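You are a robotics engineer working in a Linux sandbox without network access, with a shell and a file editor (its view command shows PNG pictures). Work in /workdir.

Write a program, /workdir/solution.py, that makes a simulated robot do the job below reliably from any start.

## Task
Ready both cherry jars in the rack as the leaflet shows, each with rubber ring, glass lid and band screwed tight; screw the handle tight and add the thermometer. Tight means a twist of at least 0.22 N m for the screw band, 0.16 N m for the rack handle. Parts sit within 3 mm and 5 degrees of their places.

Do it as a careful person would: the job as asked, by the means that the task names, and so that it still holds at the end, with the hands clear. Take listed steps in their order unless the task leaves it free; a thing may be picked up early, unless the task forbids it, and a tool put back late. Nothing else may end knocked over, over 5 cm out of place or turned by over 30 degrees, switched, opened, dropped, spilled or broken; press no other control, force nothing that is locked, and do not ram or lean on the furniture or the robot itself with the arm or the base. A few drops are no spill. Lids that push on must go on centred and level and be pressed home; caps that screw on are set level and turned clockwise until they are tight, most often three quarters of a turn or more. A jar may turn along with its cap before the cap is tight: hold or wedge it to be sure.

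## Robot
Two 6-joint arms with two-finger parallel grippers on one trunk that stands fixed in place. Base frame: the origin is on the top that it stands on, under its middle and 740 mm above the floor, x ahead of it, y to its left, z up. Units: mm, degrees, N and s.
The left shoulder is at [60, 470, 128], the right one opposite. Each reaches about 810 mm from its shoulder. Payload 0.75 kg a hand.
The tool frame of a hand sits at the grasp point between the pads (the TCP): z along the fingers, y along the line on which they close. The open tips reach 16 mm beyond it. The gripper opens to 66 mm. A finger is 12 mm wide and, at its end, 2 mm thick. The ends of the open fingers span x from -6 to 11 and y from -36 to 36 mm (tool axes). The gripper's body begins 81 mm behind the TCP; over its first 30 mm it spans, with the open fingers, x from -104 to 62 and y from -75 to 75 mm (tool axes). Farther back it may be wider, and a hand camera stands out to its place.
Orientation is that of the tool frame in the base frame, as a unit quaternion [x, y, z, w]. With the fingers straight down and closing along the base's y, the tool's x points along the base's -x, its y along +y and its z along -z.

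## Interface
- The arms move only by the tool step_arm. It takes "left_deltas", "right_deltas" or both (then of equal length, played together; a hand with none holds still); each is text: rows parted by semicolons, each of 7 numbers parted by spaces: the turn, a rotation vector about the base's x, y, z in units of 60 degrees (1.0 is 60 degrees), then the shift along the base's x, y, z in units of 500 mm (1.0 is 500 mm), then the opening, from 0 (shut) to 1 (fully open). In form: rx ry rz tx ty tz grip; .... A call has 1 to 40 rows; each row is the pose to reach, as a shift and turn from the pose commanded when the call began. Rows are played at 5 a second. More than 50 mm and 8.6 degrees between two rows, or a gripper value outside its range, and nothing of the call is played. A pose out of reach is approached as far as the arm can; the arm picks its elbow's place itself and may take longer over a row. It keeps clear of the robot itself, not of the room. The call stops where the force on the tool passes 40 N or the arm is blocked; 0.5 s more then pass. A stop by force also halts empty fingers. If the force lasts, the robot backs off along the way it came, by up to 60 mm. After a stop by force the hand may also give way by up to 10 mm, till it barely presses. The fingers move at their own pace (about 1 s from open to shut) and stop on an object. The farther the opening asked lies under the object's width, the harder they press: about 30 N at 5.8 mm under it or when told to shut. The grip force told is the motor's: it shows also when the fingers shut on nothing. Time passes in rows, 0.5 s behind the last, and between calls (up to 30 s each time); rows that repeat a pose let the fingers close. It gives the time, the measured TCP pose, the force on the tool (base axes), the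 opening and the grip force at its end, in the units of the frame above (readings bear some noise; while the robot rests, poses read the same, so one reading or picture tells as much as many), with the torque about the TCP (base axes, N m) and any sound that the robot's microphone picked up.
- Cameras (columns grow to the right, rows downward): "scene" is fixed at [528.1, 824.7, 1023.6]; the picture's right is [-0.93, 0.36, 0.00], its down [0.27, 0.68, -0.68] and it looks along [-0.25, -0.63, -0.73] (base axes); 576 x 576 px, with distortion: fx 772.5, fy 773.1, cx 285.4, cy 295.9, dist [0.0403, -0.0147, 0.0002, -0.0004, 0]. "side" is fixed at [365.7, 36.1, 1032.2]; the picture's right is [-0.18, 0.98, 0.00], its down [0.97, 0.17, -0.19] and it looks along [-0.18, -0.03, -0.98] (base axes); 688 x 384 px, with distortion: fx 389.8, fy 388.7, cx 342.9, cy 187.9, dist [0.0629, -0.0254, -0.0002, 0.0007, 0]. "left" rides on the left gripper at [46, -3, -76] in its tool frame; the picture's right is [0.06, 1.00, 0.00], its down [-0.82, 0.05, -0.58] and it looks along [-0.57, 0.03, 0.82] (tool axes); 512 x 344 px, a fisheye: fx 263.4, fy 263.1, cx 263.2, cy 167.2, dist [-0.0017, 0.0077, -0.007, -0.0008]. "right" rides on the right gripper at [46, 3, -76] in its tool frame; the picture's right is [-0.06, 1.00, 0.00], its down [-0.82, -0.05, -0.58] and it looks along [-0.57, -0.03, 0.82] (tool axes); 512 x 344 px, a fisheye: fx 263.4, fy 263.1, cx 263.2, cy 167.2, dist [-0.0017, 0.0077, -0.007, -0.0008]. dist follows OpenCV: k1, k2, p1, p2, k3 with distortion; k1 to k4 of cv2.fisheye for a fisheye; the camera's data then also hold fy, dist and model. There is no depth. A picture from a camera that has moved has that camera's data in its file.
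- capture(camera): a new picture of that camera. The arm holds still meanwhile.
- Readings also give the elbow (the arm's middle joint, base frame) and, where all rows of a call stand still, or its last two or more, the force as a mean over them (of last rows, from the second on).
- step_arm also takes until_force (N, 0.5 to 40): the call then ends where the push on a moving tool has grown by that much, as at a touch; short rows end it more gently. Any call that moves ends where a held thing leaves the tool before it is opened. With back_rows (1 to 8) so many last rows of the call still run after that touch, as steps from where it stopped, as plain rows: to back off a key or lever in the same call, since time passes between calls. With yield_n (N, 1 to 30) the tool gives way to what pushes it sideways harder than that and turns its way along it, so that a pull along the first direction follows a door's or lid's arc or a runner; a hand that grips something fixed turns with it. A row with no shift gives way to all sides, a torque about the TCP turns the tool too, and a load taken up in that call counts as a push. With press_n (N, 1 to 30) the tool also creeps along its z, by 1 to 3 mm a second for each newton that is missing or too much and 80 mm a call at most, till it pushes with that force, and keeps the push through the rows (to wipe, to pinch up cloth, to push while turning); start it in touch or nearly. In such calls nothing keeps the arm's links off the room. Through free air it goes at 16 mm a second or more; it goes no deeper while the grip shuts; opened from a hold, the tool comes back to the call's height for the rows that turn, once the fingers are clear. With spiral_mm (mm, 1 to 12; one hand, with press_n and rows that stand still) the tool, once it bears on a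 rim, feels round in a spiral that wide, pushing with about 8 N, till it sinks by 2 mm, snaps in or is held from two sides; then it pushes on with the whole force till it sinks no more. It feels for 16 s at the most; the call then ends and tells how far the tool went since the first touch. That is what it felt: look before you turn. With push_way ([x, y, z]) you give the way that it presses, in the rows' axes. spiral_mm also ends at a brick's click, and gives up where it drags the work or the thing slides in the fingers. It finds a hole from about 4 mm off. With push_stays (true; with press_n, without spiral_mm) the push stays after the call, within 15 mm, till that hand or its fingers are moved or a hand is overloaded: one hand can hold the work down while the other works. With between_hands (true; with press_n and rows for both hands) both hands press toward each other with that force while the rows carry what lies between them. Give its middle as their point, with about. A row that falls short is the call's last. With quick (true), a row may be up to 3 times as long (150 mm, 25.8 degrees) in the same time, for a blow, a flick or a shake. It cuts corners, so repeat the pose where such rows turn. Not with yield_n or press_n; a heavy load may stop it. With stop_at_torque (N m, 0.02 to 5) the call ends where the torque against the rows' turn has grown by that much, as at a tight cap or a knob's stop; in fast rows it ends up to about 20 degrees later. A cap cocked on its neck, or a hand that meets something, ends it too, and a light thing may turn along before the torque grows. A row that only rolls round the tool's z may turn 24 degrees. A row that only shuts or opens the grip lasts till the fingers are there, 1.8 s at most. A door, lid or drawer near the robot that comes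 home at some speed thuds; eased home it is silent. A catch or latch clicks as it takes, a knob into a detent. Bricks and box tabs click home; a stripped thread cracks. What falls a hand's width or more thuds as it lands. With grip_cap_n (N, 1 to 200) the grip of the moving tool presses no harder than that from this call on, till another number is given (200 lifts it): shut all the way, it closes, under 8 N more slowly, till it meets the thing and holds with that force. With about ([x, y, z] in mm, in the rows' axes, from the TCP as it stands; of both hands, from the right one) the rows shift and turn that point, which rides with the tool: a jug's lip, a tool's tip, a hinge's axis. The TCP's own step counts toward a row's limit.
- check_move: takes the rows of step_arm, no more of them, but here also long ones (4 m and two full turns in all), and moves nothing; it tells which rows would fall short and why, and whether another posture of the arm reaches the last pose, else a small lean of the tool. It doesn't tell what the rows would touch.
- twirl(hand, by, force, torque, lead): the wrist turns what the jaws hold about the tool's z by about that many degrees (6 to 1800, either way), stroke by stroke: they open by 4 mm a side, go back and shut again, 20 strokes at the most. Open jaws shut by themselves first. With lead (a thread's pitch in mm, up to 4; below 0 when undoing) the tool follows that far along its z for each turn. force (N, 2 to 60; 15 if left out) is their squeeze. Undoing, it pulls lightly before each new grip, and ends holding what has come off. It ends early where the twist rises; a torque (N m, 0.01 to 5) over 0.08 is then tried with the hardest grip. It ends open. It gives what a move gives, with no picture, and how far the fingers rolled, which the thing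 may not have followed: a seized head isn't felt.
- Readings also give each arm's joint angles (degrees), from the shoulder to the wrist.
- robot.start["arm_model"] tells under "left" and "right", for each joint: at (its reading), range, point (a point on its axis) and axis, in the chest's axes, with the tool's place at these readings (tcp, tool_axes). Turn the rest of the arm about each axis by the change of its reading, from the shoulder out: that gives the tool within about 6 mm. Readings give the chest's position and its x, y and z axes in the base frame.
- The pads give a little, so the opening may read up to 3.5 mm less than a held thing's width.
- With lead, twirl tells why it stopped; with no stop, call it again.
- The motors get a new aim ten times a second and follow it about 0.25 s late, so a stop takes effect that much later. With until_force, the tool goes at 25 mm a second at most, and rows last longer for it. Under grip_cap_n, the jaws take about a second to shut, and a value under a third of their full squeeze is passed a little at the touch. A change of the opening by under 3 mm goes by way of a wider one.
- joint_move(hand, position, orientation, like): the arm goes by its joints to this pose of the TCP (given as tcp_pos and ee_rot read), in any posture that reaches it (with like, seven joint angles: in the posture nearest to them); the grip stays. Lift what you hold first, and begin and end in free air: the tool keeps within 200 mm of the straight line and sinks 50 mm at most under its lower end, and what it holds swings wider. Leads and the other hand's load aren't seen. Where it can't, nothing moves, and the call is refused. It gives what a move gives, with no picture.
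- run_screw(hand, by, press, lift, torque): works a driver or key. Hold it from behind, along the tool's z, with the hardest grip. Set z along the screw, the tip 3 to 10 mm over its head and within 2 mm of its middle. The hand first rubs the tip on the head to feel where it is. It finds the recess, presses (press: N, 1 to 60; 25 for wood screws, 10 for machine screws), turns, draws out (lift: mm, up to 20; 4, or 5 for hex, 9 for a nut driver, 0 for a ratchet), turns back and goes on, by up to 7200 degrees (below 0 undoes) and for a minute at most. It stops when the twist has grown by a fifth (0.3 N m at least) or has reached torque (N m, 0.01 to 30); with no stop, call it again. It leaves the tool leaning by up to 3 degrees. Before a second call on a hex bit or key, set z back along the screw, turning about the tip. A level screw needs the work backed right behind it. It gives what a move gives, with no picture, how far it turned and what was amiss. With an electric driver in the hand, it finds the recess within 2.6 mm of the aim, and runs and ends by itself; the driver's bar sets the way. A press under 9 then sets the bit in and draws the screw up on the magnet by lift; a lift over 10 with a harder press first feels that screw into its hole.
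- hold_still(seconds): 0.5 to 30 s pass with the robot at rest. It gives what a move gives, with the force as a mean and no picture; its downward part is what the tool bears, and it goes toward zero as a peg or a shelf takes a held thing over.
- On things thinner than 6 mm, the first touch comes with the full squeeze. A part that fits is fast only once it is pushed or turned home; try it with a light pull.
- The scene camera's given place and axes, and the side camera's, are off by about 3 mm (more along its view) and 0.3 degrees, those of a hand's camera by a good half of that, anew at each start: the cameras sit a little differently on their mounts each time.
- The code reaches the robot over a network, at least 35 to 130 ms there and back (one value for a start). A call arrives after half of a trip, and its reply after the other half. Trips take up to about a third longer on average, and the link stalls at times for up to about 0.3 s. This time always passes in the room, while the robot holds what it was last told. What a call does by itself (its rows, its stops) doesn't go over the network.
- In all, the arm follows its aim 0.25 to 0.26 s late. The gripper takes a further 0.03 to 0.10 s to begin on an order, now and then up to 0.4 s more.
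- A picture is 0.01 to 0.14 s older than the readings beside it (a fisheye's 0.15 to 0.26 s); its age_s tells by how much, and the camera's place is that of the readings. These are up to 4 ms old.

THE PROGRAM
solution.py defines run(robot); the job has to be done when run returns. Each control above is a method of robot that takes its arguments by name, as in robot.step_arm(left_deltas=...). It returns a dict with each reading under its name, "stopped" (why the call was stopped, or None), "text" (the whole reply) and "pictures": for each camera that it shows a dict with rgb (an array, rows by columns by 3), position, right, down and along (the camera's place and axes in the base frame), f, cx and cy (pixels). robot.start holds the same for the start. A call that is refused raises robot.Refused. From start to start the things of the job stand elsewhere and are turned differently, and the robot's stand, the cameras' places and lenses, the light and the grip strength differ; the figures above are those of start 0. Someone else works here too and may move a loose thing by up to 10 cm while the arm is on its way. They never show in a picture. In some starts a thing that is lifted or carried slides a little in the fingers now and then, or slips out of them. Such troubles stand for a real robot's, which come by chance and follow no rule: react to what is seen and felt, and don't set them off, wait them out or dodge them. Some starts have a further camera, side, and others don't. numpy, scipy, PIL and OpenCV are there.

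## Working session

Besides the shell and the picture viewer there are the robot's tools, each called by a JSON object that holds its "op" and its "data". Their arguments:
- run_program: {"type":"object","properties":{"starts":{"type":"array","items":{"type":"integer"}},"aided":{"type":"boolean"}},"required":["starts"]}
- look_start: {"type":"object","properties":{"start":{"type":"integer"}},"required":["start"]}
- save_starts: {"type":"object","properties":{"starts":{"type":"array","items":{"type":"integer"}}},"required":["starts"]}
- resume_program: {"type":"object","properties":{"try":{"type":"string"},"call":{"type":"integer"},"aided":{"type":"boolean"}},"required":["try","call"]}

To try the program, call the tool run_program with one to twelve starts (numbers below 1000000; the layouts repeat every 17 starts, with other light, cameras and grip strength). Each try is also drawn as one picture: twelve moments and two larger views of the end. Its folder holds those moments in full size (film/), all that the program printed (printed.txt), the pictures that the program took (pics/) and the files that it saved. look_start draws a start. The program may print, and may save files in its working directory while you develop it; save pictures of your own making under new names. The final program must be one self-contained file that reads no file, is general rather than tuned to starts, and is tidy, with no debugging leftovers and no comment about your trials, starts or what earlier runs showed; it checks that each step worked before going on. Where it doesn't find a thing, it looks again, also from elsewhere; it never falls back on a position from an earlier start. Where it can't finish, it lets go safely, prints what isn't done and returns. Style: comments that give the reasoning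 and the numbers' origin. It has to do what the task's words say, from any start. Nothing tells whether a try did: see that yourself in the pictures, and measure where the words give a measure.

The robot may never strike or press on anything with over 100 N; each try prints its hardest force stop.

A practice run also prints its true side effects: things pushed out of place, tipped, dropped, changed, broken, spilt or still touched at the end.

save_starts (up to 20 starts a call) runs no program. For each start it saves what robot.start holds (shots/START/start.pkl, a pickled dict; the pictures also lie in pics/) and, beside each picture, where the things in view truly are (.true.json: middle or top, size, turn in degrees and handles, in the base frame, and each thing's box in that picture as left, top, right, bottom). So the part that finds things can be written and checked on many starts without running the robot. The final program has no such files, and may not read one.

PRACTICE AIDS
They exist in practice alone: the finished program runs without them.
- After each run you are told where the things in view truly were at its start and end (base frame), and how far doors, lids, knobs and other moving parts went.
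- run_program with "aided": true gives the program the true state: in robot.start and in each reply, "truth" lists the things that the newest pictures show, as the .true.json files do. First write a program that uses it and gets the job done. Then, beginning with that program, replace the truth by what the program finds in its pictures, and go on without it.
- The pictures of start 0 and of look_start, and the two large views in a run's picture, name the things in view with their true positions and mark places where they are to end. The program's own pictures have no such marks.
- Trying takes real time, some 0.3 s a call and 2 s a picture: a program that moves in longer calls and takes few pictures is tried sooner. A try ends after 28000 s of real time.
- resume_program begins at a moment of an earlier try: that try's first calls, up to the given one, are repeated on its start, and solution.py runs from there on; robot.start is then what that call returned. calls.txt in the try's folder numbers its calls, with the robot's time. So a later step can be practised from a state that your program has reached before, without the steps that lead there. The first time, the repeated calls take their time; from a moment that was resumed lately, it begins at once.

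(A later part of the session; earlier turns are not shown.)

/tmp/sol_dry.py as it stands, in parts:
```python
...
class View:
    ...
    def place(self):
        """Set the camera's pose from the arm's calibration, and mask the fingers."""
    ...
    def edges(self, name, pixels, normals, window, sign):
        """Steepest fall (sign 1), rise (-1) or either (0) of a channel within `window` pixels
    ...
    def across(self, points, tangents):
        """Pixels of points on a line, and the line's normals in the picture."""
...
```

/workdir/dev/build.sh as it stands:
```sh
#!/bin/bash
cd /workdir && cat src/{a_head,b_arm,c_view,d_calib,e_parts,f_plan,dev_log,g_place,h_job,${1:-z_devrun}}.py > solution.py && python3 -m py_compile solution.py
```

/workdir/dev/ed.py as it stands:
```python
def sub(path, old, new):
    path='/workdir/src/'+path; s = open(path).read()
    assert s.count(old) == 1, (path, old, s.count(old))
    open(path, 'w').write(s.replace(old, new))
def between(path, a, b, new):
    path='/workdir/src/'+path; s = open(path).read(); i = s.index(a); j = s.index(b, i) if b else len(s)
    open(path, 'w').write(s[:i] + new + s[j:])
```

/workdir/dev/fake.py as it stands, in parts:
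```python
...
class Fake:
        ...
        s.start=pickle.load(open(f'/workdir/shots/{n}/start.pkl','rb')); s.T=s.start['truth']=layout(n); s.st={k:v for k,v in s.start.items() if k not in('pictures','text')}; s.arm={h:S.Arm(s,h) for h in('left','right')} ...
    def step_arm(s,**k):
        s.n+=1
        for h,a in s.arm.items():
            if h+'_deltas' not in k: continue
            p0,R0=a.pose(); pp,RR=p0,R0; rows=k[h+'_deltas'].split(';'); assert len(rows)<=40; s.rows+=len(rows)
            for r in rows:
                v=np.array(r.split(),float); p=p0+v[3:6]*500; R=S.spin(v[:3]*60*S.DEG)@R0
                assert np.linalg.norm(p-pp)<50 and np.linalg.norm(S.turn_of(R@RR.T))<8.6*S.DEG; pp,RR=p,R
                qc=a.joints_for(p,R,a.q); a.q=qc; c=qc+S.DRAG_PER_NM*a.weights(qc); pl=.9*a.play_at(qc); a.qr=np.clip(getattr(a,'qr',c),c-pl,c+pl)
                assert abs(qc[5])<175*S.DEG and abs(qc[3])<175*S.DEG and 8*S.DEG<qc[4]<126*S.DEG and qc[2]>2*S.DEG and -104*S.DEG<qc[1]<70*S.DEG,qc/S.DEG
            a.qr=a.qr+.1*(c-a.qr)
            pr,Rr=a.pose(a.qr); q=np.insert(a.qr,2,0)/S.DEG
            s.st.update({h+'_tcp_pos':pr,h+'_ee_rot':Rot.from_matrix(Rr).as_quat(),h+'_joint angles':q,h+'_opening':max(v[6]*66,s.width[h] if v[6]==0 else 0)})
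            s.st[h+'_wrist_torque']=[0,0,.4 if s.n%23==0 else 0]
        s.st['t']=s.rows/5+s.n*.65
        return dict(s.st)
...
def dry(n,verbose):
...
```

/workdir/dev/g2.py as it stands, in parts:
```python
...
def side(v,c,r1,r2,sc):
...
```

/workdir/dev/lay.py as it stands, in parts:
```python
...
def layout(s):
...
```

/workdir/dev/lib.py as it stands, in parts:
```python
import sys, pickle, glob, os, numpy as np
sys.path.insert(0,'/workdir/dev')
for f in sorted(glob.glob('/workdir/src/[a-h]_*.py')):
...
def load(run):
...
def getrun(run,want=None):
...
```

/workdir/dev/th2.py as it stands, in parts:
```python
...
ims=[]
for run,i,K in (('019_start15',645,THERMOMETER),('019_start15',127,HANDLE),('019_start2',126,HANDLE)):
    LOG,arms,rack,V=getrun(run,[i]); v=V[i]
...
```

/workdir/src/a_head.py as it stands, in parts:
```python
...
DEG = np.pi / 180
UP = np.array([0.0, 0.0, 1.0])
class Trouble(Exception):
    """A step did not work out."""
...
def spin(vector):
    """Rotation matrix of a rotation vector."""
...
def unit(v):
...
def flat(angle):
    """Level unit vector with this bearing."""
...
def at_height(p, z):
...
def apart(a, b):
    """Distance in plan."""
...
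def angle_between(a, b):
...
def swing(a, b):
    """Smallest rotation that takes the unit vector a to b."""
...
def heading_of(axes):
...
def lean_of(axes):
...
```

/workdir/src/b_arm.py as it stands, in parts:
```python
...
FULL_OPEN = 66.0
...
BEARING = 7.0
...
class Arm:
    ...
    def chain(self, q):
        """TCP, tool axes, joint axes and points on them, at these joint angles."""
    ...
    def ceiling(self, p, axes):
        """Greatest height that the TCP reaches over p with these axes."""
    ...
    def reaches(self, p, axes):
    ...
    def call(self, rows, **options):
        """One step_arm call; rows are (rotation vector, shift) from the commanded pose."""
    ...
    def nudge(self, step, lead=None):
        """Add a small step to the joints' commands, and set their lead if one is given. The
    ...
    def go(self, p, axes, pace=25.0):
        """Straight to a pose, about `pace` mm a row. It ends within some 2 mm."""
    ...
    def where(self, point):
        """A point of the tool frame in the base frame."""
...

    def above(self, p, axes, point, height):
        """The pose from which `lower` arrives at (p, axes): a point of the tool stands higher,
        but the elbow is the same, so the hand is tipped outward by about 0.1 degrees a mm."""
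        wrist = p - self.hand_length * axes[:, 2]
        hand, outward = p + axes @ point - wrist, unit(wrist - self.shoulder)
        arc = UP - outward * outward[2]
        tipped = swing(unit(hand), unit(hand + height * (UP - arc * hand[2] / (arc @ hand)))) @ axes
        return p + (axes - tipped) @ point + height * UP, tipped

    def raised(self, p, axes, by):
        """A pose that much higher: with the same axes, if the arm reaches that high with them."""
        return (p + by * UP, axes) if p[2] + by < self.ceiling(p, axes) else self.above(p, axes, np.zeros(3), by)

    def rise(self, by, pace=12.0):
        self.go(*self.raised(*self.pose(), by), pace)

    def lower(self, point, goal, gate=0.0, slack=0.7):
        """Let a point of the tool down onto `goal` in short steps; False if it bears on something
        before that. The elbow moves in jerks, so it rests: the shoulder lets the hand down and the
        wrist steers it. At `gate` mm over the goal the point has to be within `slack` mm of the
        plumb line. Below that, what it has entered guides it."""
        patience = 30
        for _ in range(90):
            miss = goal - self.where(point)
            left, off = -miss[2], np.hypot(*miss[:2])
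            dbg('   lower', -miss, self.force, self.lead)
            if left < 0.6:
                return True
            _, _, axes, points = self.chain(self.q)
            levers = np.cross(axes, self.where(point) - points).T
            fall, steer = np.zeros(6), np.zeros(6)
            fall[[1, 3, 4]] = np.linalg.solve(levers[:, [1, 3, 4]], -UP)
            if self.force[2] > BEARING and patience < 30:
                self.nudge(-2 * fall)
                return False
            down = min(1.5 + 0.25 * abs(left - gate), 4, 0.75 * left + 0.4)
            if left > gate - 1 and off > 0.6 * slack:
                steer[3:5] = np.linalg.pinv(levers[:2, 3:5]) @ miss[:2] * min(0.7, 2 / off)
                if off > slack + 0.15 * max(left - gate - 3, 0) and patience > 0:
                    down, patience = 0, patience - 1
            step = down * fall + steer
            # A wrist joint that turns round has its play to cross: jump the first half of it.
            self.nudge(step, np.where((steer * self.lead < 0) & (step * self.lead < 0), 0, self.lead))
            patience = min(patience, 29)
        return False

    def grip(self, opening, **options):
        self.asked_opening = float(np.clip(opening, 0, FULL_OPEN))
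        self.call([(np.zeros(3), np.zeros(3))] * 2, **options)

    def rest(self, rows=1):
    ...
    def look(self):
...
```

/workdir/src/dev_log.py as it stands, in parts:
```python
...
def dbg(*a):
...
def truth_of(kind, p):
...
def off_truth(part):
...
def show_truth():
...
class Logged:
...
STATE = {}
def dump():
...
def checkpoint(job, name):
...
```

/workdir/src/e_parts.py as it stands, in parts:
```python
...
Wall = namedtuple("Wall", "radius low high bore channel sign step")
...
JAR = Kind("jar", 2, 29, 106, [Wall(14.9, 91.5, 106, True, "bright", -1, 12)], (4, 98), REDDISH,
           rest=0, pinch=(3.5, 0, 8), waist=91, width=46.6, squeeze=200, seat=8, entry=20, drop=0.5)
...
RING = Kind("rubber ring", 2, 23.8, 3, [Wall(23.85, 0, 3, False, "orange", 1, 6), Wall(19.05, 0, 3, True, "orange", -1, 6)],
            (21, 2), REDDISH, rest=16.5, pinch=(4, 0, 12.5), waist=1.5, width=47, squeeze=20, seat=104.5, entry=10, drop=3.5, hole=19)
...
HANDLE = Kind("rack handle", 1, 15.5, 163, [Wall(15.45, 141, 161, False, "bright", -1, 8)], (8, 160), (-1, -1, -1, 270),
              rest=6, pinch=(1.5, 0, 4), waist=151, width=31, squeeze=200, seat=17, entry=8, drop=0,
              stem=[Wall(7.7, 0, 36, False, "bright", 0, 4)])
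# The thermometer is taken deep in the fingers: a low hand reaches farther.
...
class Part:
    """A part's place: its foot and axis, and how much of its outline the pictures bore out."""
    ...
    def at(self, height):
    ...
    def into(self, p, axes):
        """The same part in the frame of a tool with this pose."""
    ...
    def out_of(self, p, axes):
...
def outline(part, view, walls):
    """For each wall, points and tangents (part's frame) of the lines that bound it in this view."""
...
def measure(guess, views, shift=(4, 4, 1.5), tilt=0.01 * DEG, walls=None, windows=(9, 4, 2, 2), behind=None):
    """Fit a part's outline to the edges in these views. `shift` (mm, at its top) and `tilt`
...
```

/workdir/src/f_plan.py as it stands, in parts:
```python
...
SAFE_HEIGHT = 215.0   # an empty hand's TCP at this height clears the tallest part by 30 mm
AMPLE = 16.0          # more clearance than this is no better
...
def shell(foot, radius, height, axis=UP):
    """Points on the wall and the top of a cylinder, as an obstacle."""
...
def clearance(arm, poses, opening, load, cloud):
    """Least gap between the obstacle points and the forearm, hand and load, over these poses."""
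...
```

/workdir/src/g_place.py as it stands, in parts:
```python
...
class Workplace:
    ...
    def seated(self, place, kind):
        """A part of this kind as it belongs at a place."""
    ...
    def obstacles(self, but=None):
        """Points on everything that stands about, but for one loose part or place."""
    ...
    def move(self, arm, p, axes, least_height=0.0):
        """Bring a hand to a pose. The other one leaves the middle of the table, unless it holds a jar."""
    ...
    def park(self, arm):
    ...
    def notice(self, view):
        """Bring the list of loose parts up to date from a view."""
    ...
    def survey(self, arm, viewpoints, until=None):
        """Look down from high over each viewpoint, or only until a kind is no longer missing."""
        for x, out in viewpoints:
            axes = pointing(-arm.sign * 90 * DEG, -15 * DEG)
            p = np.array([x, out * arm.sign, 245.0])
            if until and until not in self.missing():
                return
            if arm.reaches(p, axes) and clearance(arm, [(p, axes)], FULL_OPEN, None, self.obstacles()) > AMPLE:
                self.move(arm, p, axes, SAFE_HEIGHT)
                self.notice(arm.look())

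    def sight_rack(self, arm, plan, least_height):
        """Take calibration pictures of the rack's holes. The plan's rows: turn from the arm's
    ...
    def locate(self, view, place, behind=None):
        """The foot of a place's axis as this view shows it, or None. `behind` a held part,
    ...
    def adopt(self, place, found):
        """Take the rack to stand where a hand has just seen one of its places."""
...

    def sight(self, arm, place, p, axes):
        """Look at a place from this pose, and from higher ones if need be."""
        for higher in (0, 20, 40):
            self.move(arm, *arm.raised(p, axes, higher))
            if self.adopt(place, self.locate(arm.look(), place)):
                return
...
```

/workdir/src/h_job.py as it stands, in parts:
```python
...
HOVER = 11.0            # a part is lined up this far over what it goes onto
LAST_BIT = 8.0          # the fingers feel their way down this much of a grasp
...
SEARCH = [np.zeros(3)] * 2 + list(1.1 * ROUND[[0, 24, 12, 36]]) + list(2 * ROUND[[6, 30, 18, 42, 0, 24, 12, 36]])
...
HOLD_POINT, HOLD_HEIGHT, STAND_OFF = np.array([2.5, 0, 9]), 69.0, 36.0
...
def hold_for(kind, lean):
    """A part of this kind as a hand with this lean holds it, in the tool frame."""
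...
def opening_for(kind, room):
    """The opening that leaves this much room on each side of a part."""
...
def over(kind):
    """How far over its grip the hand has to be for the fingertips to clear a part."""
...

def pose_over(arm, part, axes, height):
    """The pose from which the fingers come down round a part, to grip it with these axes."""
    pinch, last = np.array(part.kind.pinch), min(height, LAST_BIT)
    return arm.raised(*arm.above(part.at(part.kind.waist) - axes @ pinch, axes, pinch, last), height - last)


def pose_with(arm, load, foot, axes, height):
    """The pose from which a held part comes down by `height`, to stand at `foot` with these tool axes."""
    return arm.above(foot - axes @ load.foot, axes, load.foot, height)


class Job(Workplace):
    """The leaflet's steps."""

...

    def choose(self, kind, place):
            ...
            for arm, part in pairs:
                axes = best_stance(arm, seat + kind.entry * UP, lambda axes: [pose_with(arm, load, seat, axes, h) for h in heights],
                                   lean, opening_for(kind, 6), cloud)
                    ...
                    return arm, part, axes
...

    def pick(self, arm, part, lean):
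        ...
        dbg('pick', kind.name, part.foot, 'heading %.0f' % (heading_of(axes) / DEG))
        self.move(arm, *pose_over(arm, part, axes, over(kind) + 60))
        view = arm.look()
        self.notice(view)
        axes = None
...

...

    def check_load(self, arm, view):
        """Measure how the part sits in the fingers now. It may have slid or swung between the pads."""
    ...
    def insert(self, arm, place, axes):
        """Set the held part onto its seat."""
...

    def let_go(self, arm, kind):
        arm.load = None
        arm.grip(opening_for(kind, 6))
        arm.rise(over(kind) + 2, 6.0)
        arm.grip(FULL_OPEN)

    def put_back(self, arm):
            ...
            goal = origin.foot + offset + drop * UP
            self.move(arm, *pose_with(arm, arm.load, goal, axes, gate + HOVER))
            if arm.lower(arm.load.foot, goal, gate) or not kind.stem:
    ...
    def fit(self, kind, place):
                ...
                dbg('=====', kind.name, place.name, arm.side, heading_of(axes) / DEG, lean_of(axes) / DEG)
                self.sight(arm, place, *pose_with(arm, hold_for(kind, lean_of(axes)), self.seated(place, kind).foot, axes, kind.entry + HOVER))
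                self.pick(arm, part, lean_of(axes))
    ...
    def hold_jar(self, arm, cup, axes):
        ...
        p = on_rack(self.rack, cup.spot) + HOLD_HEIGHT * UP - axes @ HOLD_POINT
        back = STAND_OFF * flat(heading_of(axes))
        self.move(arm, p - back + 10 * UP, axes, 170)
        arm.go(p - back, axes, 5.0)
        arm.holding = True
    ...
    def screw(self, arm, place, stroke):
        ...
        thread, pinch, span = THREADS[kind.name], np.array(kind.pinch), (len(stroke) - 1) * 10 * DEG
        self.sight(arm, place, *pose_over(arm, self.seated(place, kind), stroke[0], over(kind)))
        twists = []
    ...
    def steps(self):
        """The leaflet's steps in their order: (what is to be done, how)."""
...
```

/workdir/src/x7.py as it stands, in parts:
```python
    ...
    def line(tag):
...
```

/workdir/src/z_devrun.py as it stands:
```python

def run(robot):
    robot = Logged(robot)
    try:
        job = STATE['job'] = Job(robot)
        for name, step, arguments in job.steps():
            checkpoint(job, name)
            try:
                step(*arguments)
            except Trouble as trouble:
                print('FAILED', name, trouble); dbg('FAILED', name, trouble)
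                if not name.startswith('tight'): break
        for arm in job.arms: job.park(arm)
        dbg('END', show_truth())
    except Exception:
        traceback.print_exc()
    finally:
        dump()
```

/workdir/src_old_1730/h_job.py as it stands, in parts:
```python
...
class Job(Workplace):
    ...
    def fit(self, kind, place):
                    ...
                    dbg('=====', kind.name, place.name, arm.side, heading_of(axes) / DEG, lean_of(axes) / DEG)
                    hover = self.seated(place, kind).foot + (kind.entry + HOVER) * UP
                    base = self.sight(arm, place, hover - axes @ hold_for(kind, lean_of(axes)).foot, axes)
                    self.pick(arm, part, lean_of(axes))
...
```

View /workdir/v/a.png

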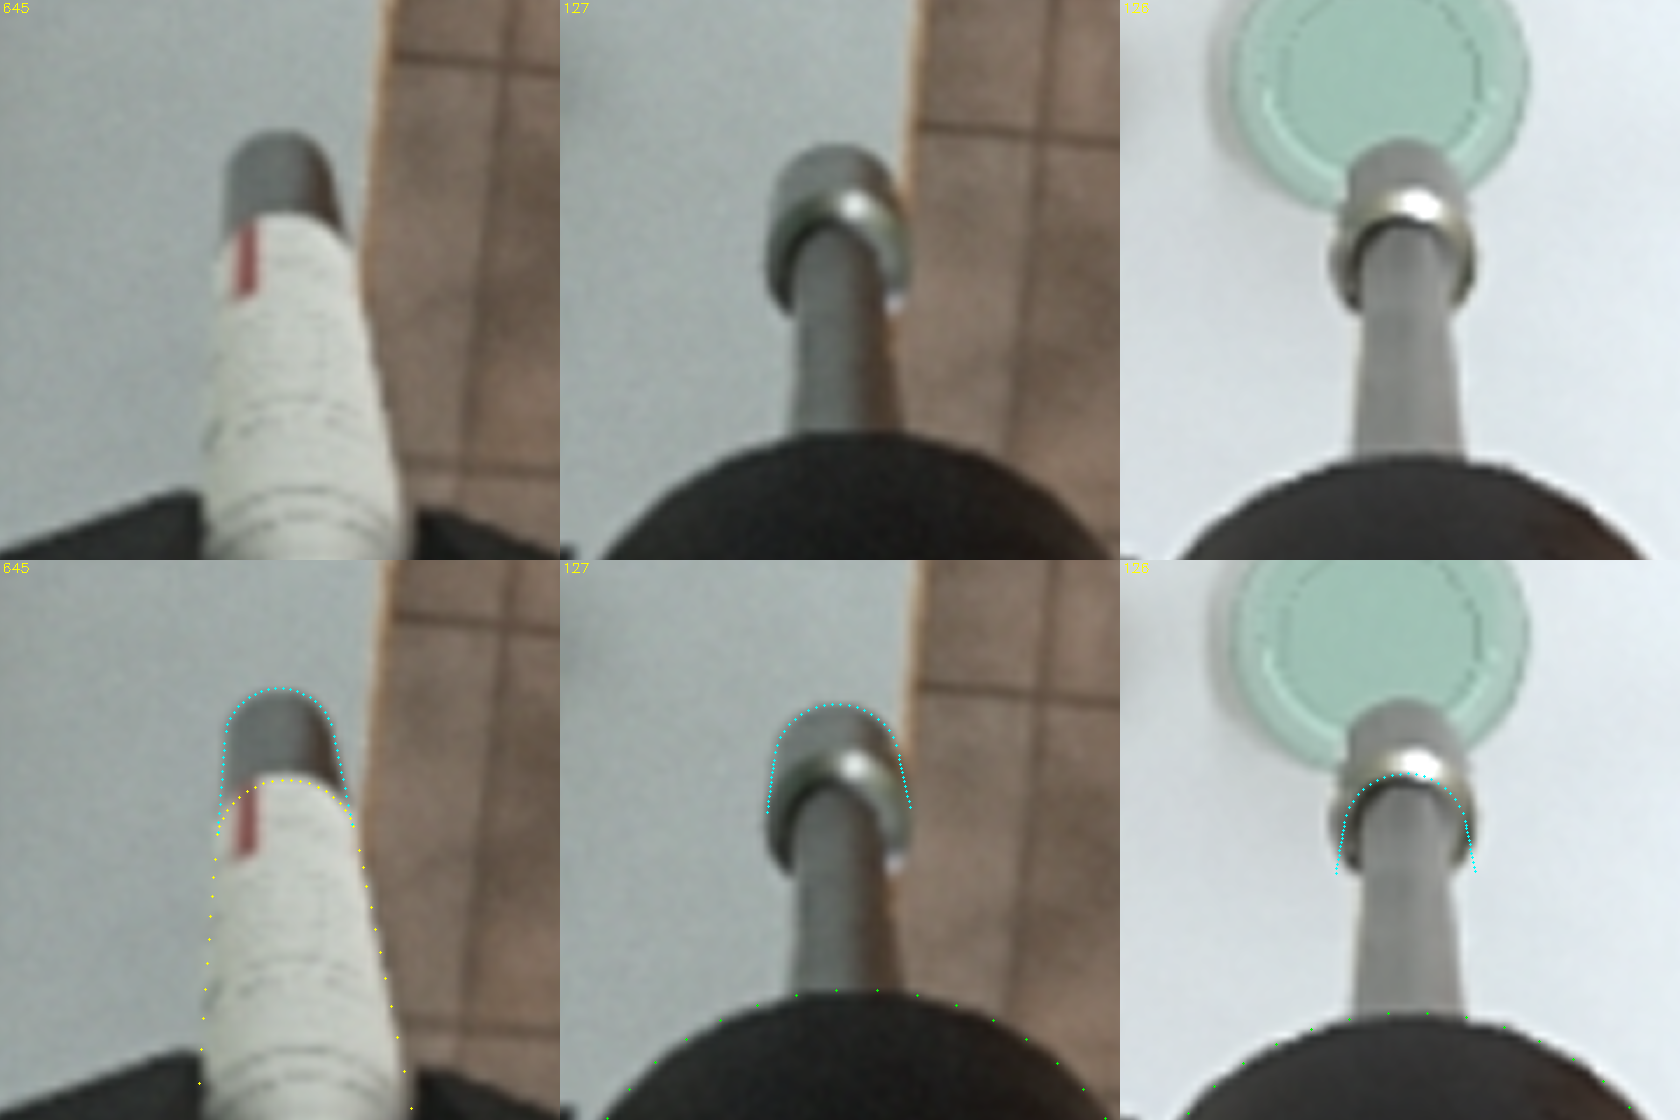

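```bash
cd /workdir && cat > dev/th3.py <<'E'
import sys; sys.path.insert(0,'/workdir/dev')
from lib import *
ims=[]
H=HANDLE._replace(stem=[Wall(7.7,0,30,False,'bright',-1,3)])
for run,i,K in (('019_start15',127,H),('019_start2',126,H)):
    LOG,arms,rack,V=getrun(run,[i]); v=V[i]
    foot=np.array([1.5,.5,155]); c=v.tcp+v.tool@(foot-[0,0,45])
    P=Part(K,foot,unit(np.array(K.pinch)-foot)).out_of(v.tcp,v.tool)
    P=measure(P,[v],shift=(2,2,2),tilt=1.5*DEG,walls=K.walls+K.stem,windows=(4,3,2,2))
    print(P.into(v.tcp,v.tool).foot,P.support)
    for r,lo in ((4.5,36),(5,36),(5,38),(4.8,40)):
        w=Wall(r,lo,110,False,'bright',-1,4); P.kind=K._replace(stem=[w])
        (wall,points,tg),=outline(P,v,[w])
        world=P.foot+points@swing(UP,P.axis).T
        px,n=v.across(world,tg@swing(UP,P.axis).T)
        off,sl=v.edges('bright',px,n,3,-1)
        print(r,lo,' '.join('%.1f/%d'%x for x in zip(off,sl)))
E
python3 dev/th3.py; python3 - <<'E'
import json,glob
for f in sorted(glob.glob('/workdir/shots/*/pics/*side.true.json'))[:1]:
    print([ (t['name'],t.get('size')) for t in json.load(open(f))] if isinstance(json.load(open(f)),list) else json.load(open(f)).keys())
E
```

```text
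[  1.58   1.23 154.45] 1.0
4.5 36 -0.5/22 -0.5/20 -0.7/19 -0.6/20 -0.5/21 -0.5/22 0.1/24 0.6/32 0.9/45 1.0/48 1.2/39 1.4/26 1.8/17 2.1/13 0.0/0 0.0/0 0.0/0 0.0/0 0.0/0 0.0/0 0.0/0 0.0/0 0.0/0 0.0/0 0.0/0 1.9/22 -0.4/27 -0.5/27 -0.6/26 -0.7/25 -0.4/25 -0.1/27 1.7/19 -2.4/2 -0.5/14 -0.1/15 -0.4/29 -0.5/31 -0.2/18 -0.4/19 -0.5/21 -0.4/18 -0.4/17 -0.1/19 0.0/0 -0.6/0
5 36 -1.2/20 -1.1/20 -1.3/20 -1.4/20 -1.2/21 -1.1/22 -0.6/24 -0.2/31 0.3/43 0.3/47 0.5/39 0.9/27 1.1/17 1.5/13 0.0/0 0.0/0 0.0/0 0.0/0 0.0/0 0.0/0 0.0/0 0.0/0 0.0/0 0.0/0 2.3/36 1.1/22 -1.1/28 -1.3/26 -1.5/26 -1.6/26 -1.3/25 -1.0/27 0.7/19 -0.6/1 -1.3/14 -0.9/14 -1.1/31 -1.3/30 -1.0/18 -1.1/19 -1.3/20 -1.3/18 -1.2/17 -1.1/19 2.2/12 0.0/0
5 38 -1.2/18 -1.1/21 -1.0/19 -1.2/20 -0.9/21 -0.9/21 -0.5/23 0.2/28 0.9/42 0.9/47 1.0/39 1.4/26 1.6/16 2.1/13 0.0/0 0.0/0 0.0/0 0.0/0 0.0/0 0.0/0 0.0/0 0.0/0 0.0/0 0.0/0 2.0/33 0.9/17 -1.1/28 -1.3/26 -1.5/26 -1.5/25 -1.3/25 -1.0/27 0.9/19 -0.6/1 -1.2/12 -1.0/17 -1.1/35 -1.4/27 -0.9/17 -1.2/19 -1.3/20 -1.3/18 -1.2/17 -1.0/19 0.0/0 0.0/0
4.8 40 -1.0/19 -0.9/20 -0.6/21 -0.4/19 -0.6/20 -0.2/21 0.0/22 0.9/26 1.6/39 1.6/50 1.7/40 2.2/25 2.5/17 0.0/0 0.0/0 0.0/0 0.0/0 0.0/0 0.0/0 0.0/0 0.0/0 0.0/0 0.0/0 0.0/0 1.7/30 -0.6/21 -0.9/27 -1.0/27 -1.1/25 -1.2/24 -0.7/25 -0.6/28 1.2/15 0.0/0 -0.6/12 -0.6/23 -1.0/34 -1.0/23 -0.6/18 -1.0/20 -0.9/20 -0.7/18 -0.9/17 -0.6/19 0.0/0 0.0/0
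[  0.81   0.38 153.44] 1.0
4.5 36 0.0/0 0.0/0 0.0/0 1.6/10 1.8/15 1.4/22 1.6/35 1.3/46 1.1/53 1.3/48 1.5/51 1.6/44 1.7/32 1.9/25 1.7/20 2.0/20 1.9/17 2.1/18 2.3/18 2.2/20 0.0/0 0.0/0 0.0/0 0.0/0 2.5/31 0.6/15 -0.6/24 -0.7/22 -0.2/22 -0.3/24 -0.4/26 -0.5/25 -0.1/22 0.0/0 0.0/0 0.0/0 2.3/25 0.1/16 -0.6/21 -0.5/21 -0.2/21 -0.2/23 -0.5/24 -0.5/23 -0.1/30 0.0/0
5 36 0.0/0 0.0/0 0.0/0 0.0/0 1.1/14 0.7/23 0.9/35 0.6/48 0.5/51 0.8/47 0.9/52 1.0/46 1.0/35 1.3/24 1.1/20 1.3/19 1.3/16 1.5/18 1.6/18 1.7/20 0.0/0 0.0/0 0.0/0 0.0/0 1.9/32 0.2/14 -1.4/24 -1.5/23 -1.1/21 -1.1/25 -1.3/25 -1.4/26 -1.1/23 0.0/0 0.0/0 2.7/34 1.6/28 -0.7/15 -1.2/21 -1.4/20 -1.2/21 -1.1/24 -1.4/23 -1.5/24 -1.1/30 0.0/0
5 38 0.0/0 0.0/0 0.0/0 0.0/0 1.3/11 1.3/19 1.4/29 1.2/42 1.0/51 1.2/47 1.4/52 1.5/46 1.6/33 1.8/24 1.6/21 1.9/20 1.7/17 1.7/16 1.9/19 0.0/0 0.0/0 0.0/0 0.0/0 2.5/29 1.8/27 -1.1/17 -1.4/25 -1.5/22 -1.1/22 -1.1/25 -1.3/25 -1.4/25 -1.1/23 0.0/0 0.0/0 2.5/32 1.5/24 -1.0/17 -1.2/20 -1.4/20 -1.1/21 -1.1/24 -1.4/23 -1.5/24 -1.1/31 0.0/0
4.8 40 0.0/0 0.0/0 0.0/0 0.0/0 2.1/10 2.2/16 2.2/25 2.1/42 1.9/48 1.7/48 2.3/48 2.4/44 2.5/34 2.5/22 2.4/21 2.6/18 2.5/18 2.5/17 2.3/20 0.0/0 0.0/0 0.0/0 0.0/0 2.5/31 1.6/23 -1.0/23 -1.1/24 -1.1/21 -0.7/23 -0.9/24 -1.0/27 -1.0/24 -0.5/22 0.0/0 0.0/0 2.2/30 1.4/17 -0.8/19 -1.0/21 -1.0/20 -0.7/22 -0.9/22 -1.0/25 -1.1/23 -0.7/31 0.0/0
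dict_keys(['time_s', 'things'])
```

View /workdir/start0/pics/000_side.png

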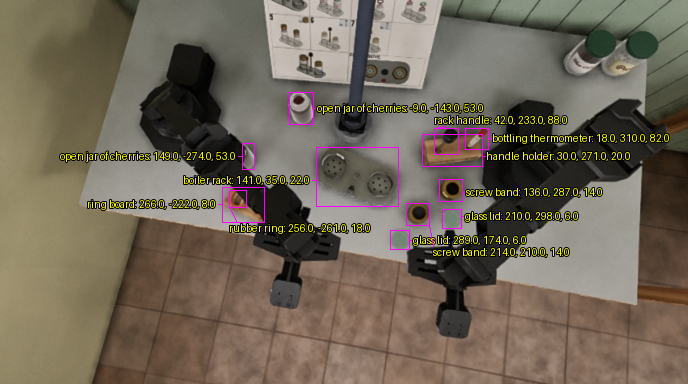

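```bash
cd /workdir && cp -r src src_old_1830 && cat > /tmp/e1.py <<'E'
import sys; sys.path.insert(0,'/workdir/dev')
from ed import *
between('b_arm.py','    def above(self','    def grip(self','''    def raised(self, p, axes, by):
        """A pose that much higher. Where the arm does not get that high with the same axes, it
        keeps its elbow as it is and tips the hand outward, by about 0.1 degrees a mm."""
        if p[2] + by < self.ceiling(p, axes):
            return p + by * UP, axes
        hand, outward = self.hand_length * axes[:, 2], unit(p - self.hand_length * axes[:, 2] - self.shoulder)
        arc = UP - outward * outward[2]
        return p + by * UP, swing(unit(hand), unit(hand + by * (UP - arc * hand[2] / (arc @ hand)))) @ axes

    def rise(self, by, pace=12.0):
        self.go(*self.raised(*self.pose(), by), pace)

    def descent(self, point):
        """Joint steps that let a point of the tool down by 1 mm, and the wrist's steps that
        shift it by 1 mm along x and y."""
        _, _, axes, points = self.chain(self.q)
        jacobian = np.vstack([np.cross(axes, self.where(point) - points).T, axes.T])
        fall = np.linalg.solve(jacobian, np.r_[-UP, 0, 0, 0])
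        # Tiny steps of the shoulder come in jerks. Under a forearm that is about level, it can rest.
        if unit(points[4] - points[2])[2] > -np.sin(8 * DEG):
            fall = np.zeros(6)
            fall[2:5] = np.linalg.solve(jacobian[:3, 2:5], -UP)
        steer = np.zeros((6, 2))
        steer[3:5] = np.linalg.pinv(jacobian[:2, 3:5])
        return fall, steer

    def lower(self, point, goal, gate=0.0, slack=0.7):
        """Let a point of the tool down onto `goal` in short steps; False if it bears on something
        before that. The wrist, which has the least play, steers: at `gate` mm over the goal the
        point is to be within `slack` mm of the plumb line. Below that, what it has entered guides it."""
        patience = 8
        for count in range(50):
            miss = goal - self.where(point)
            left, off = -miss[2], np.hypot(*miss[:2])
            dbg('   lower', -miss, self.force, self.lead)
            if left < 0.6:
                return True
            fall, steer = self.descent(point)
            if count and self.force[2] > BEARING:
                self.nudge(-2 * fall)
                return False
            down = min(2.2 + 0.15 * abs(left - gate), 4, 0.75 * left + 0.4)
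            if -0.5 < left - gate < 4 and off > slack and patience:
                down, patience = 0.3, patience - 1
            sideways = 0.75 * min(1, 3 / max(off, 1e-6)) * miss[:2] * (left > gate - 1 and off > 0.4 * slack)
            # At the outset, take up most of the play of a shoulder or elbow that has to turn round.
            turning = (fall * self.lead < 0) & np.isin(np.arange(6), (1, 2)) & (count == 0)
            self.nudge(down * fall + steer @ sideways, np.where(turning, 0.5 * np.sign(fall), self.lead))
        return False

    def seek(self):
        """Press down lightly and feel round in a spiral, until the held part sinks into its place."""
        try:
            self.call([(np.zeros(3), np.zeros(3))] * 2, press_n=6, spiral_mm=5, push_way=[0, 0, -1])
        except Trouble as t:
            dbg('seek', t)
        self.lead = np.zeros(6)

''')
between('h_job.py','def pose_over','class Job','''def pose_over(arm, part, axes, height):
    """The pose `height` over the one in which the fingers grip a part with these axes."""
    last = min(height, LAST_BIT)
    return arm.raised(part.at(part.kind.waist) - axes @ part.kind.pinch + last * UP, axes, height - last)


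def pose_with(load, foot, axes):
    """The pose in which a held part has its foot at this place."""
    return foot - axes @ load.foot, axes


''')
sub('h_job.py','[pose_with(arm, load, seat, axes, h) for h in heights]','[pose_with(load, seat + h * UP, axes) for h in heights]')
between('h_job.py','    def check_load','    def let_go','''    def check_load(self, arm, view, stem=False):
        """Measure how the part sits in the fingers now: it may have slid, or swung between the pads.
        How a long part has swung shows only by its `stem`."""
        kind, best = arm.load.kind, None
        if abs(arm.opening - kind.width) > 5:
            raise Trouble("the %s slipped out of the fingers" % kind.name)
        tilt = (1.5 if stem else 0.01 if kind.stem else 3 if kind is RING else 0.5) * DEG
        for slide, pivot in [(0, 0), (3, 0), (-3, 0), (0, 1), (0, -1), (0, 2), (0, -2), (7, 0), (0, 4), (0, -4)]:
            axis = spin([0, pivot * (1.5 * tilt if kind.stem else 3.5 * DEG), 0]) @ arm.load.axis
            guess = Part(kind, arm.load.at(kind.waist - slide) - kind.waist * axis, axis).out_of(view.tcp, view.tool)
            part = measure(guess, [view], shift=(2, 2, 2), tilt=tilt, walls=kind.walls + kind.stem * stem,
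                           windows=(5 if stem else 9, 4, 2, 2))
            if best is None or part.support > best.support + 0.08:
                best = part
            if best.support > 0.7:
                break
        new = best.into(view.tcp, view.tool)
        dbg('in hand', new.foot, new.foot - arm.load.foot, 'top', new.top - arm.load.top, 'tilt', best.tilt / DEG, best.support, off_truth(best))
        if best.support < 0.3:
            raise Trouble("the %s sits badly in the fingers" % kind.name)
        arm.load = new
        return best

    def check_stem(self, arm, near, axes):
        """Measure a held long part. Its steel mirrors whatever is round it, so do that over
        the bare table, as `near` as may be to a place."""
        cloud = np.vstack([self.obstacles(), shell(at_height(self.rack, 0), 50, 8)] + self.boards)
        spots = [np.array([x, y, 25.0]) for x in range(20, 290, 20) for y in range(-330, 331, 20)]
        for middle in sorted(spots, key=lambda middle: apart(middle, near)):
            # The camera sees the stem against the 60 mm of table beyond it.
            pose = pose_with(arm.load, middle - 25 * flat(heading_of(axes)), axes)
            if np.linalg.norm((cloud - middle)[:, :2], axis=1).min() > 48 and arm.reaches(*arm.raised(*pose, 0)) \\
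                    and clearance(arm, [pose], arm.opening, arm.load, cloud) > AMPLE:
                self.move(arm, *pose)
                self.check_load(arm, arm.look(), stem=True)
                return

    def insert(self, arm, place, axes):
        """Set the held part onto its seat."""
        kind, planned = arm.load.kind, axes

        def aim():
            goal = self.seated(place, kind).foot + offset
            return goal + kind.drop * UP, pose_with(arm.load, goal + (kind.entry + HOVER) * UP, axes)

        for count, offset in enumerate(SEARCH):
            if kind.stem and count == 0: offset = 2.2 * flat(self.rack[0] * 100); dbg('deliberate', offset)
            if kind.stem:
                self.check_stem(arm, aim()[0], axes)
            else:
                self.move(arm, *aim()[1])
                view = arm.look()
                part = self.check_load(arm, view)
                # Part and place in one picture: the arm's errors drop out. A jar hides its cup.
                if kind is not JAR:
                    self.adopt(place, self.locate(view, place, part))
            axes = swing(axes @ arm.load.axis, UP) @ axes
            goal, hover = aim()
            if angle_between(axes[:, 2], planned[:, 2]) > 9 * DEG:
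                raise Trouble("the %s has swung in the fingers" % kind.name)
            if angle_between(axes[:, 2], arm.pose()[1][:, 2]) > 2 * DEG or apart(arm.where(arm.load.foot), goal) > 4:
                self.move(arm, *hover)
            if not arm.lower(arm.load.foot, goal, kind.entry - kind.drop, 0.6) and kind.stem:
                arm.seek()
            dbg('inserted', kind.name, arm.where(arm.load.foot) - goal, arm.force, truth_of(kind, goal))
            if arm.where(arm.load.foot)[2] < goal[2] + 4:
                part = self.check_load(arm, arm.look())
                # A part that has caught on one side has swung instead of going in.
                highest = part.foot[2] + kind.radius * np.sin(part.tilt) - goal[2]
                dbg('highest', highest, part.foot - goal, show_truth())
                if highest < min(0.6 * (kind.entry - kind.drop), 6) and apart(part.foot, goal) < 7:
                    return
            arm.rise(max(goal[2] + kind.entry + HOVER - arm.where(arm.load.foot)[2], 5), 5.0)
        raise Trouble("the %s does not go into its place" % kind.name)

''')
sub('h_job.py','''            self.move(arm, *pose_with(arm, arm.load, goal, axes, gate + HOVER))''','''            self.move(arm, *arm.raised(*pose_with(arm.load, goal, axes), gate + HOVER))''')
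sub('h_job.py','''                self.sight(arm, place, *pose_with(arm, hold_for(kind, lean_of(axes)), self.seated(place, kind).foot, axes, kind.entry + HOVER))''',
'''                hover = self.seated(place, kind).foot + (kind.entry + HOVER) * UP
                self.sight(arm, place, *pose_with(hold_for(kind, lean_of(axes)), hover, axes))''')
sub('e_parts.py','''rest=6, pinch=(1.5, 0, 4), waist=151, width=31, squeeze=200, seat=17, entry=8, drop=0,
              stem=[Wall(7.7, 0, 36, False, "bright", 0, 4)])''','''rest=6, pinch=(1.5, 0, 4), waist=151, width=31, squeeze=200, seat=17, entry=7, drop=0,
              stem=[Wall(7.7, 0, 30, False, "bright", -1, 3), Wall(4.1, 30, 120, False, "bright", -1, 4)])''')
open('/workdir/src/z_devrun.py','w').write('''

def run(robot):
    robot = Logged(robot)
    try:
        job = STATE['job'] = Job(robot)
        bad = []
        for name, step, arguments in job.steps():
            if any(a is b for a in arguments for b in bad) or (name == 'tightening the handle' and job.stud in bad): continue
            checkpoint(job, name)
            try:
                step(*arguments)
            except Trouble as trouble:
                print('FAILED', name, trouble); dbg('FAILED', name, trouble)
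                if not arguments and not name.startswith('tight'): break
                bad += arguments[-1:]
        for arm in job.arms: job.park(arm)
        dbg('END', show_truth())
    except Exception:
        traceback.print_exc()
    finally:
        dump()
''')
E
python3 /tmp/e1.py && grep -n "above(" src/[a-h]*.py; dev/build.sh && sed -i 's/def step_arm(s,\*\*k):/def step_arm(s,**k):/' dev/fake.py && (OMP_NUM_THREADS=1 python3 dev/fake.py '=====,===== hold,===== handle,TROUBLE,FAILED' 2 7 13 15 > /tmp/f1.txt 2>&1 & OMP_NUM_THREADS=1 python3 dev/fake.py '=====,===== hold,===== handle,TROUBLE,FAILED' 0 5 10 11 > /tmp/f2.txt 2>&1; wait; cat /tmp/f1.txt /tmp/f2.txt | cut -c1-150)
```

```text
===== jar first cup right 76.4 0.0
===== jar second cup right 71.8 0.0
===== rubber ring first cup right 76.4 0.0
===== rubber ring second cup right 71.8 0.0
===== glass lid second cup right 71.8 6.0
===== glass lid first cup left -73.5 0.0
===== screw band second cup left -77.1 8.0
===== screw band first cup left -73.5 0.0
===== hold left merit 16 heading -132 lean 84 roll -58 right roll 20 lean 0 stroke 100
===== hold left merit 15 heading -156 lean 84 roll -79 right roll 0 lean 0 stroke 100
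===== rack handle stud left -75.5 0.0
===== handle right 12 0.0 29
===== thermometer tube left -180.8 0.0
start 2 calls 579 rows 2878 pics 100 t 952 37s
===== jar first cup right 78.1 0.0
===== jar second cup right 75.8 0.0
===== rubber ring first cup right 78.1 0.0
===== rubber ring second cup right 75.8 0.0
===== glass lid second cup right 75.8 6.0
===== glass lid first cup left -78.1 0.0
===== screw band second cup right 75.8 4.0
===== screw band first cup left -78.1 0.0
===== hold left merit 16 heading -132 lean 84 roll -54 right roll 20 lean 0 stroke 100
===== hold right merit 4 heading -216 lean 84 roll 68 left roll 30 lean 18 stroke 60
===== rack handle stud left -70.3 6.0
===== handle right 12 0.0 29
===== thermometer tube left -146.0 24.0
TROUBLE the left arm finds no free way 
===== thermometer tube left -146.0 24.0
TROUBLE the left arm finds no free way 
===== thermometer tube left -146.0 24.0
TROUBLE the left arm finds no free way 
===== thermometer tube left -146.0 24.0
TROUBLE the left arm finds no free way 
===== thermometer tube left -146.0 24.0
TROUBLE the left arm finds no free way 
===== thermometer tube left -146.0 24.0
TROUBLE the left arm finds no free way 
FAILED the thermometer the thermometer could not be fitted
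FAILED the thermometer the thermometer could not be fitted
start 7 calls 513 rows 2787 pics 96 t 891 117s
===== jar first cup left -63.0 0.0
===== jar second cup right 78.2 0.0
===== rubber ring first cup right 76.7 30.0
===== rubber ring second cup right 78.2 0.0
===== glass lid second cup left -75.6 0.0
===== glass lid first cup left -63.0 0.0
===== screw band second cup left -75.6 0.0
===== screw band first cup left -63.0 0.0
===== hold right merit 15 heading -222 lean 84 roll 61 left roll 70 lean 0 stroke 100
===== hold right merit 15 heading -216 lean 84 roll 66 left roll 90 lean 0 stroke 100
===== rack handle stud left -70.1 0.0
===== handle left 12 0.0 29
===== thermometer tube left -195.4 0.0
start 13 calls 550 rows 2814 pics 93 t 920 57s
===== jar first cup right 72.6 0.0
===== jar second cup right 76.7 0.0
===== rubber ring first cup right 72.6 0.0
===== rubber ring second cup right 76.7 0.0
===== glass lid second cup left -81.4 10.0
===== glass lid first cup left -71.8 0.0
===== screw band second cup left -81.4 12.0
===== screw band first cup left -71.8 0.0
===== hold left merit 16 heading -168 lean 84 roll -96 right roll -10 lean 0 stroke 100
===== hold right merit 3 heading -240 lean 78 roll 43 left roll 30 lean 9 stroke 60
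===== rack handle stud left -147.0 0.0
===== handle right 12 0.0 29
===== thermometer tube left -43.7 12.0
start 15 calls 625 rows 3121 pics 104 t 1030 53s
===== jar first cup right 80.5 8.0
===== jar second cup right 81.3 0.0
===== rubber ring first cup right 80.5 8.0
===== rubber ring second cup right 81.3 0.0
===== glass lid second cup left -82.3 0.0
===== glass lid first cup left -75.6 0.0
===== screw band second cup left -82.3 0.0
===== screw band first cup left -75.6 0.0
===== hold right merit 15 heading -204 lean 84 roll 75 left roll 100 lean 0 stroke 100
===== hold right merit 15 heading -192 lean 84 roll 87 left roll 120 lean 0 stroke 100
===== rack handle stud left -79.4 0.0
===== handle left 12 0.0 29
===== thermometer tube left -194.5 0.0
start 0 calls 566 rows 2934 pics 101 t 955 59s
===== jar first cup left -77.2 0.0
===== jar second cup left -78.6 0.0
===== rubber ring first cup left -77.2 0.0
===== rubber ring second cup left -78.6 0.0
===== glass lid second cup right 81.5 0.0
===== glass lid first cup right 73.8 0.0
===== screw band second cup right 81.5 2.0
===== screw band first cup right 73.8 0.0
===== hold right merit 15 heading 30 lean 84 roll -44 left roll -30 lean 0 stroke 90
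===== hold left merit 16 heading -126 lean 84 roll -47 right roll 20 lean 0 stroke 100
===== rack handle stud right 78.1 0.0
===== handle left 12 0.0 29
===== thermometer tube right 12.8 0.0
start 5 calls 605 rows 3012 pics 102 t 996 67s
===== jar first cup left -78.8 10.0
===== jar second cup left -79.9 0.0
===== rubber ring first cup left -78.8 10.0
===== rubber ring second cup left -79.9 0.0
===== glass lid second cup right 80.8 0.0
===== glass lid first cup right 72.7 0.0
===== screw band second cup right 80.8 0.0
===== screw band first cup right 72.7 0.0
===== hold left merit 7 heading -138 lean 78 roll -59 right roll 10 lean 0 stroke 80
===== hold left merit 16 heading -120 lean 84 roll -40 right roll 30 lean 0 stroke 100
===== rack handle stud right 77.3 0.0
===== handle right 12 0.0 29
===== thermometer tube right 12.5 0.0
start 10 calls 627 rows 3097 pics 104 t 1027 74s
===== jar first cup right 79.1 12.0
===== jar second cup right 76.3 0.0
===== rubber ring first cup right 79.1 12.0
===== rubber ring second cup right 76.3 0.0
===== glass lid second cup left -77.4 0.0
===== glass lid first cup left -72.6 0.0
===== screw band second cup left -77.4 0.0
===== screw band first cup left -72.6 0.0
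===== hold right merit 9 heading -210 lean 84 roll 71 left roll 90 lean 0 stroke 100
===== hold left merit 15 heading -162 lean 84 roll -85 right roll -10 lean 0 stroke 100
===== rack handle stud left -75.3 0.0
===== handle left 12 0.0 29
===== thermometer tube left -180.0 0.0
start 11 calls 697 rows 3443 pics 107 t 1142 64s
```

```bash
cd /workdir && cat > /tmp/d7.py <<'E'
import sys; sys.path.insert(0,'/workdir/dev'); sys.path.insert(0,'/workdir')
import fake, solution as S, traceback, numpy as np
R=S.route
def route(arm,p,axes,cloud,pace,lh):
    try: return R(arm,p,axes,cloud,pace,lh)
    except S.Trouble:
        print([f.name for f in traceback.extract_stack()][-6:], arm.pose()[0], S.heading_of(arm.pose()[1])/S.DEG, p, S.heading_of(axes)/S.DEG, S.lean_of(axes)/S.DEG, arm.load and arm.load.foot, arm.reaches(p,axes), S.clearance(arm,[(p,axes)],arm.opening,arm.load,cloud), arm.ceiling(p,axes)); raise SystemExit
S.route=route
fake.dry(7,[])
E
OMP_NUM_THREADS=1 python3 /tmp/d7.py; python3 -c "
import sys; sys.path.insert(0,'dev')
from lay import layout
for n in (7,15,13): print([(t['name'][-8:],t['centre'][:2],t['yaw']) for t in layout(n)])"
```

```text
['fit', 'pick', 'move', 'steer', 'travel', 'route'] [188.64 -75.84 186.48] -146.1556319156938 [ 25.96 251.27 248.08] -98.81719592255757 24.0 None True 60.432593840747714 518.5422431731915
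[('ler rack', [152.0, -67.0], 84.0), ('cherries', [20.0, -201.0], 72.0), ('ber ring', [266.0, -377.0], 112.0), ('lass lid', [261.0, 91.0], 100.0), ('cherries', [128.0, -258.0], 108.0), ('ber ring', [236.0, -303.0], 112.0), ('lass lid', [245.0, 198.0], 67.0), ('rmometer', [27.0, 258.0], 109.0), ('rew band', [179.0, 106.0], 81.0), ('rew band', [140.0, 201.0], 94.0), ('k handle', [52.0, 183.0], 109.0), ('ng board', [251.0, -340.0], 112.0), ('e holder', [39.0, 220.0], 109.0)]
[('ler rack', [179.0, -45.0], 61.0), ('cherries', [-1.0, -230.0], 82.0), ('ber ring', [285.0, -332.0], 88.0), ('lass lid', [276.0, 123.0], 75.0), ('cherries', [130.0, -248.0], 57.0), ('ber ring', [288.0, -252.0], 88.0), ('lass lid', [245.0, 210.0], 66.0), ('rmometer', [-7.0, 261.0], 109.0), ('rew band', [176.0, 133.0], 82.0), ('rew band', [108.0, 236.0], 99.0), ('k handle', [19.0, 186.0], 109.0), ('ng board', [287.0, -292.0], 88.0), ('e holder', [6.0, 223.0], 109.0)]
[('ler rack', [190.0, 110.0], 71.0), ('cherries', [135.0, -62.0], 107.0), ('ber ring', [286.0, -246.0], 82.0), ('lass lid', [328.0, 181.0], 116.0), ('cherries', [176.0, -176.0], 113.0), ('ber ring', [296.0, -167.0], 82.0), ('lass lid', [296.0, 322.0], 78.0), ('rmometer', [39.0, 268.0], 97.0), ('rew band', [166.0, 285.0], 79.0), ('rew band', [194.0, 377.0], 63.0), ('k handle', [50.0, 189.0], 97.0), ('ng board', [291.0, -207.0], 82.0)]
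```

```bash
cd /workdir && cat > /tmp/e2.py <<'E'
import sys; sys.path.insert(0,'/workdir/dev')
from ed import *
sub('g_place.py','''    def sight(self, arm, place, p, axes):
        """Look at a place from this pose, and from higher ones if need be."""
''','''    def sight(self, arm, place, opening, p, axes):
        """Look at a place from this pose, and from higher ones if need be."""
        arm.grip(opening)
''')
sub('h_job.py','self.sight(arm, place, *pose_with(hold_for','self.sight(arm, place, opening_for(kind, 6), *pose_with(hold_for')
sub('h_job.py','self.sight(arm, place, *pose_over(','self.sight(arm, place, opening_for(kind, 6), *pose_over(')
sub('h_job.py','''over(kind) + 60))
        view = arm.look()''','''over(kind) + 60))
        arm.grip(FULL_OPEN)
        view = arm.look()''')
sub('h_job.py','''        arm.rise(over(kind) + 2, 6.0)
        arm.grip(FULL_OPEN)
''','''        arm.rise(over(kind) + 2, 6.0)
''')
sub('g_place.py','''                self.move(arm, p, axes, SAFE_HEIGHT)
                self.notice(arm.look())''','''                self.move(arm, p, axes, SAFE_HEIGHT)
                if arm.asked_opening < FULL_OPEN:
                    arm.grip(FULL_OPEN)
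                self.notice(arm.look())''')
sub('h_job.py','''        back = STAND_OFF * flat(heading_of(axes))
        self.move(''','''        back = STAND_OFF * flat(heading_of(axes))
        arm.grip(FULL_OPEN)
        self.move(''')
E
python3 /tmp/e2.py; dev/build.sh; OMP_NUM_THREADS=1 python3 /tmp/d7.py
```

```text
['fit', 'pick', 'move', 'steer', 'travel', 'route'] [188.47 -75.82 186.47] -146.17572312021923 [ 25.96 251.27 248.08] -98.81719592255757 24.0 None True 60.432593840747714 518.5422431731915
```

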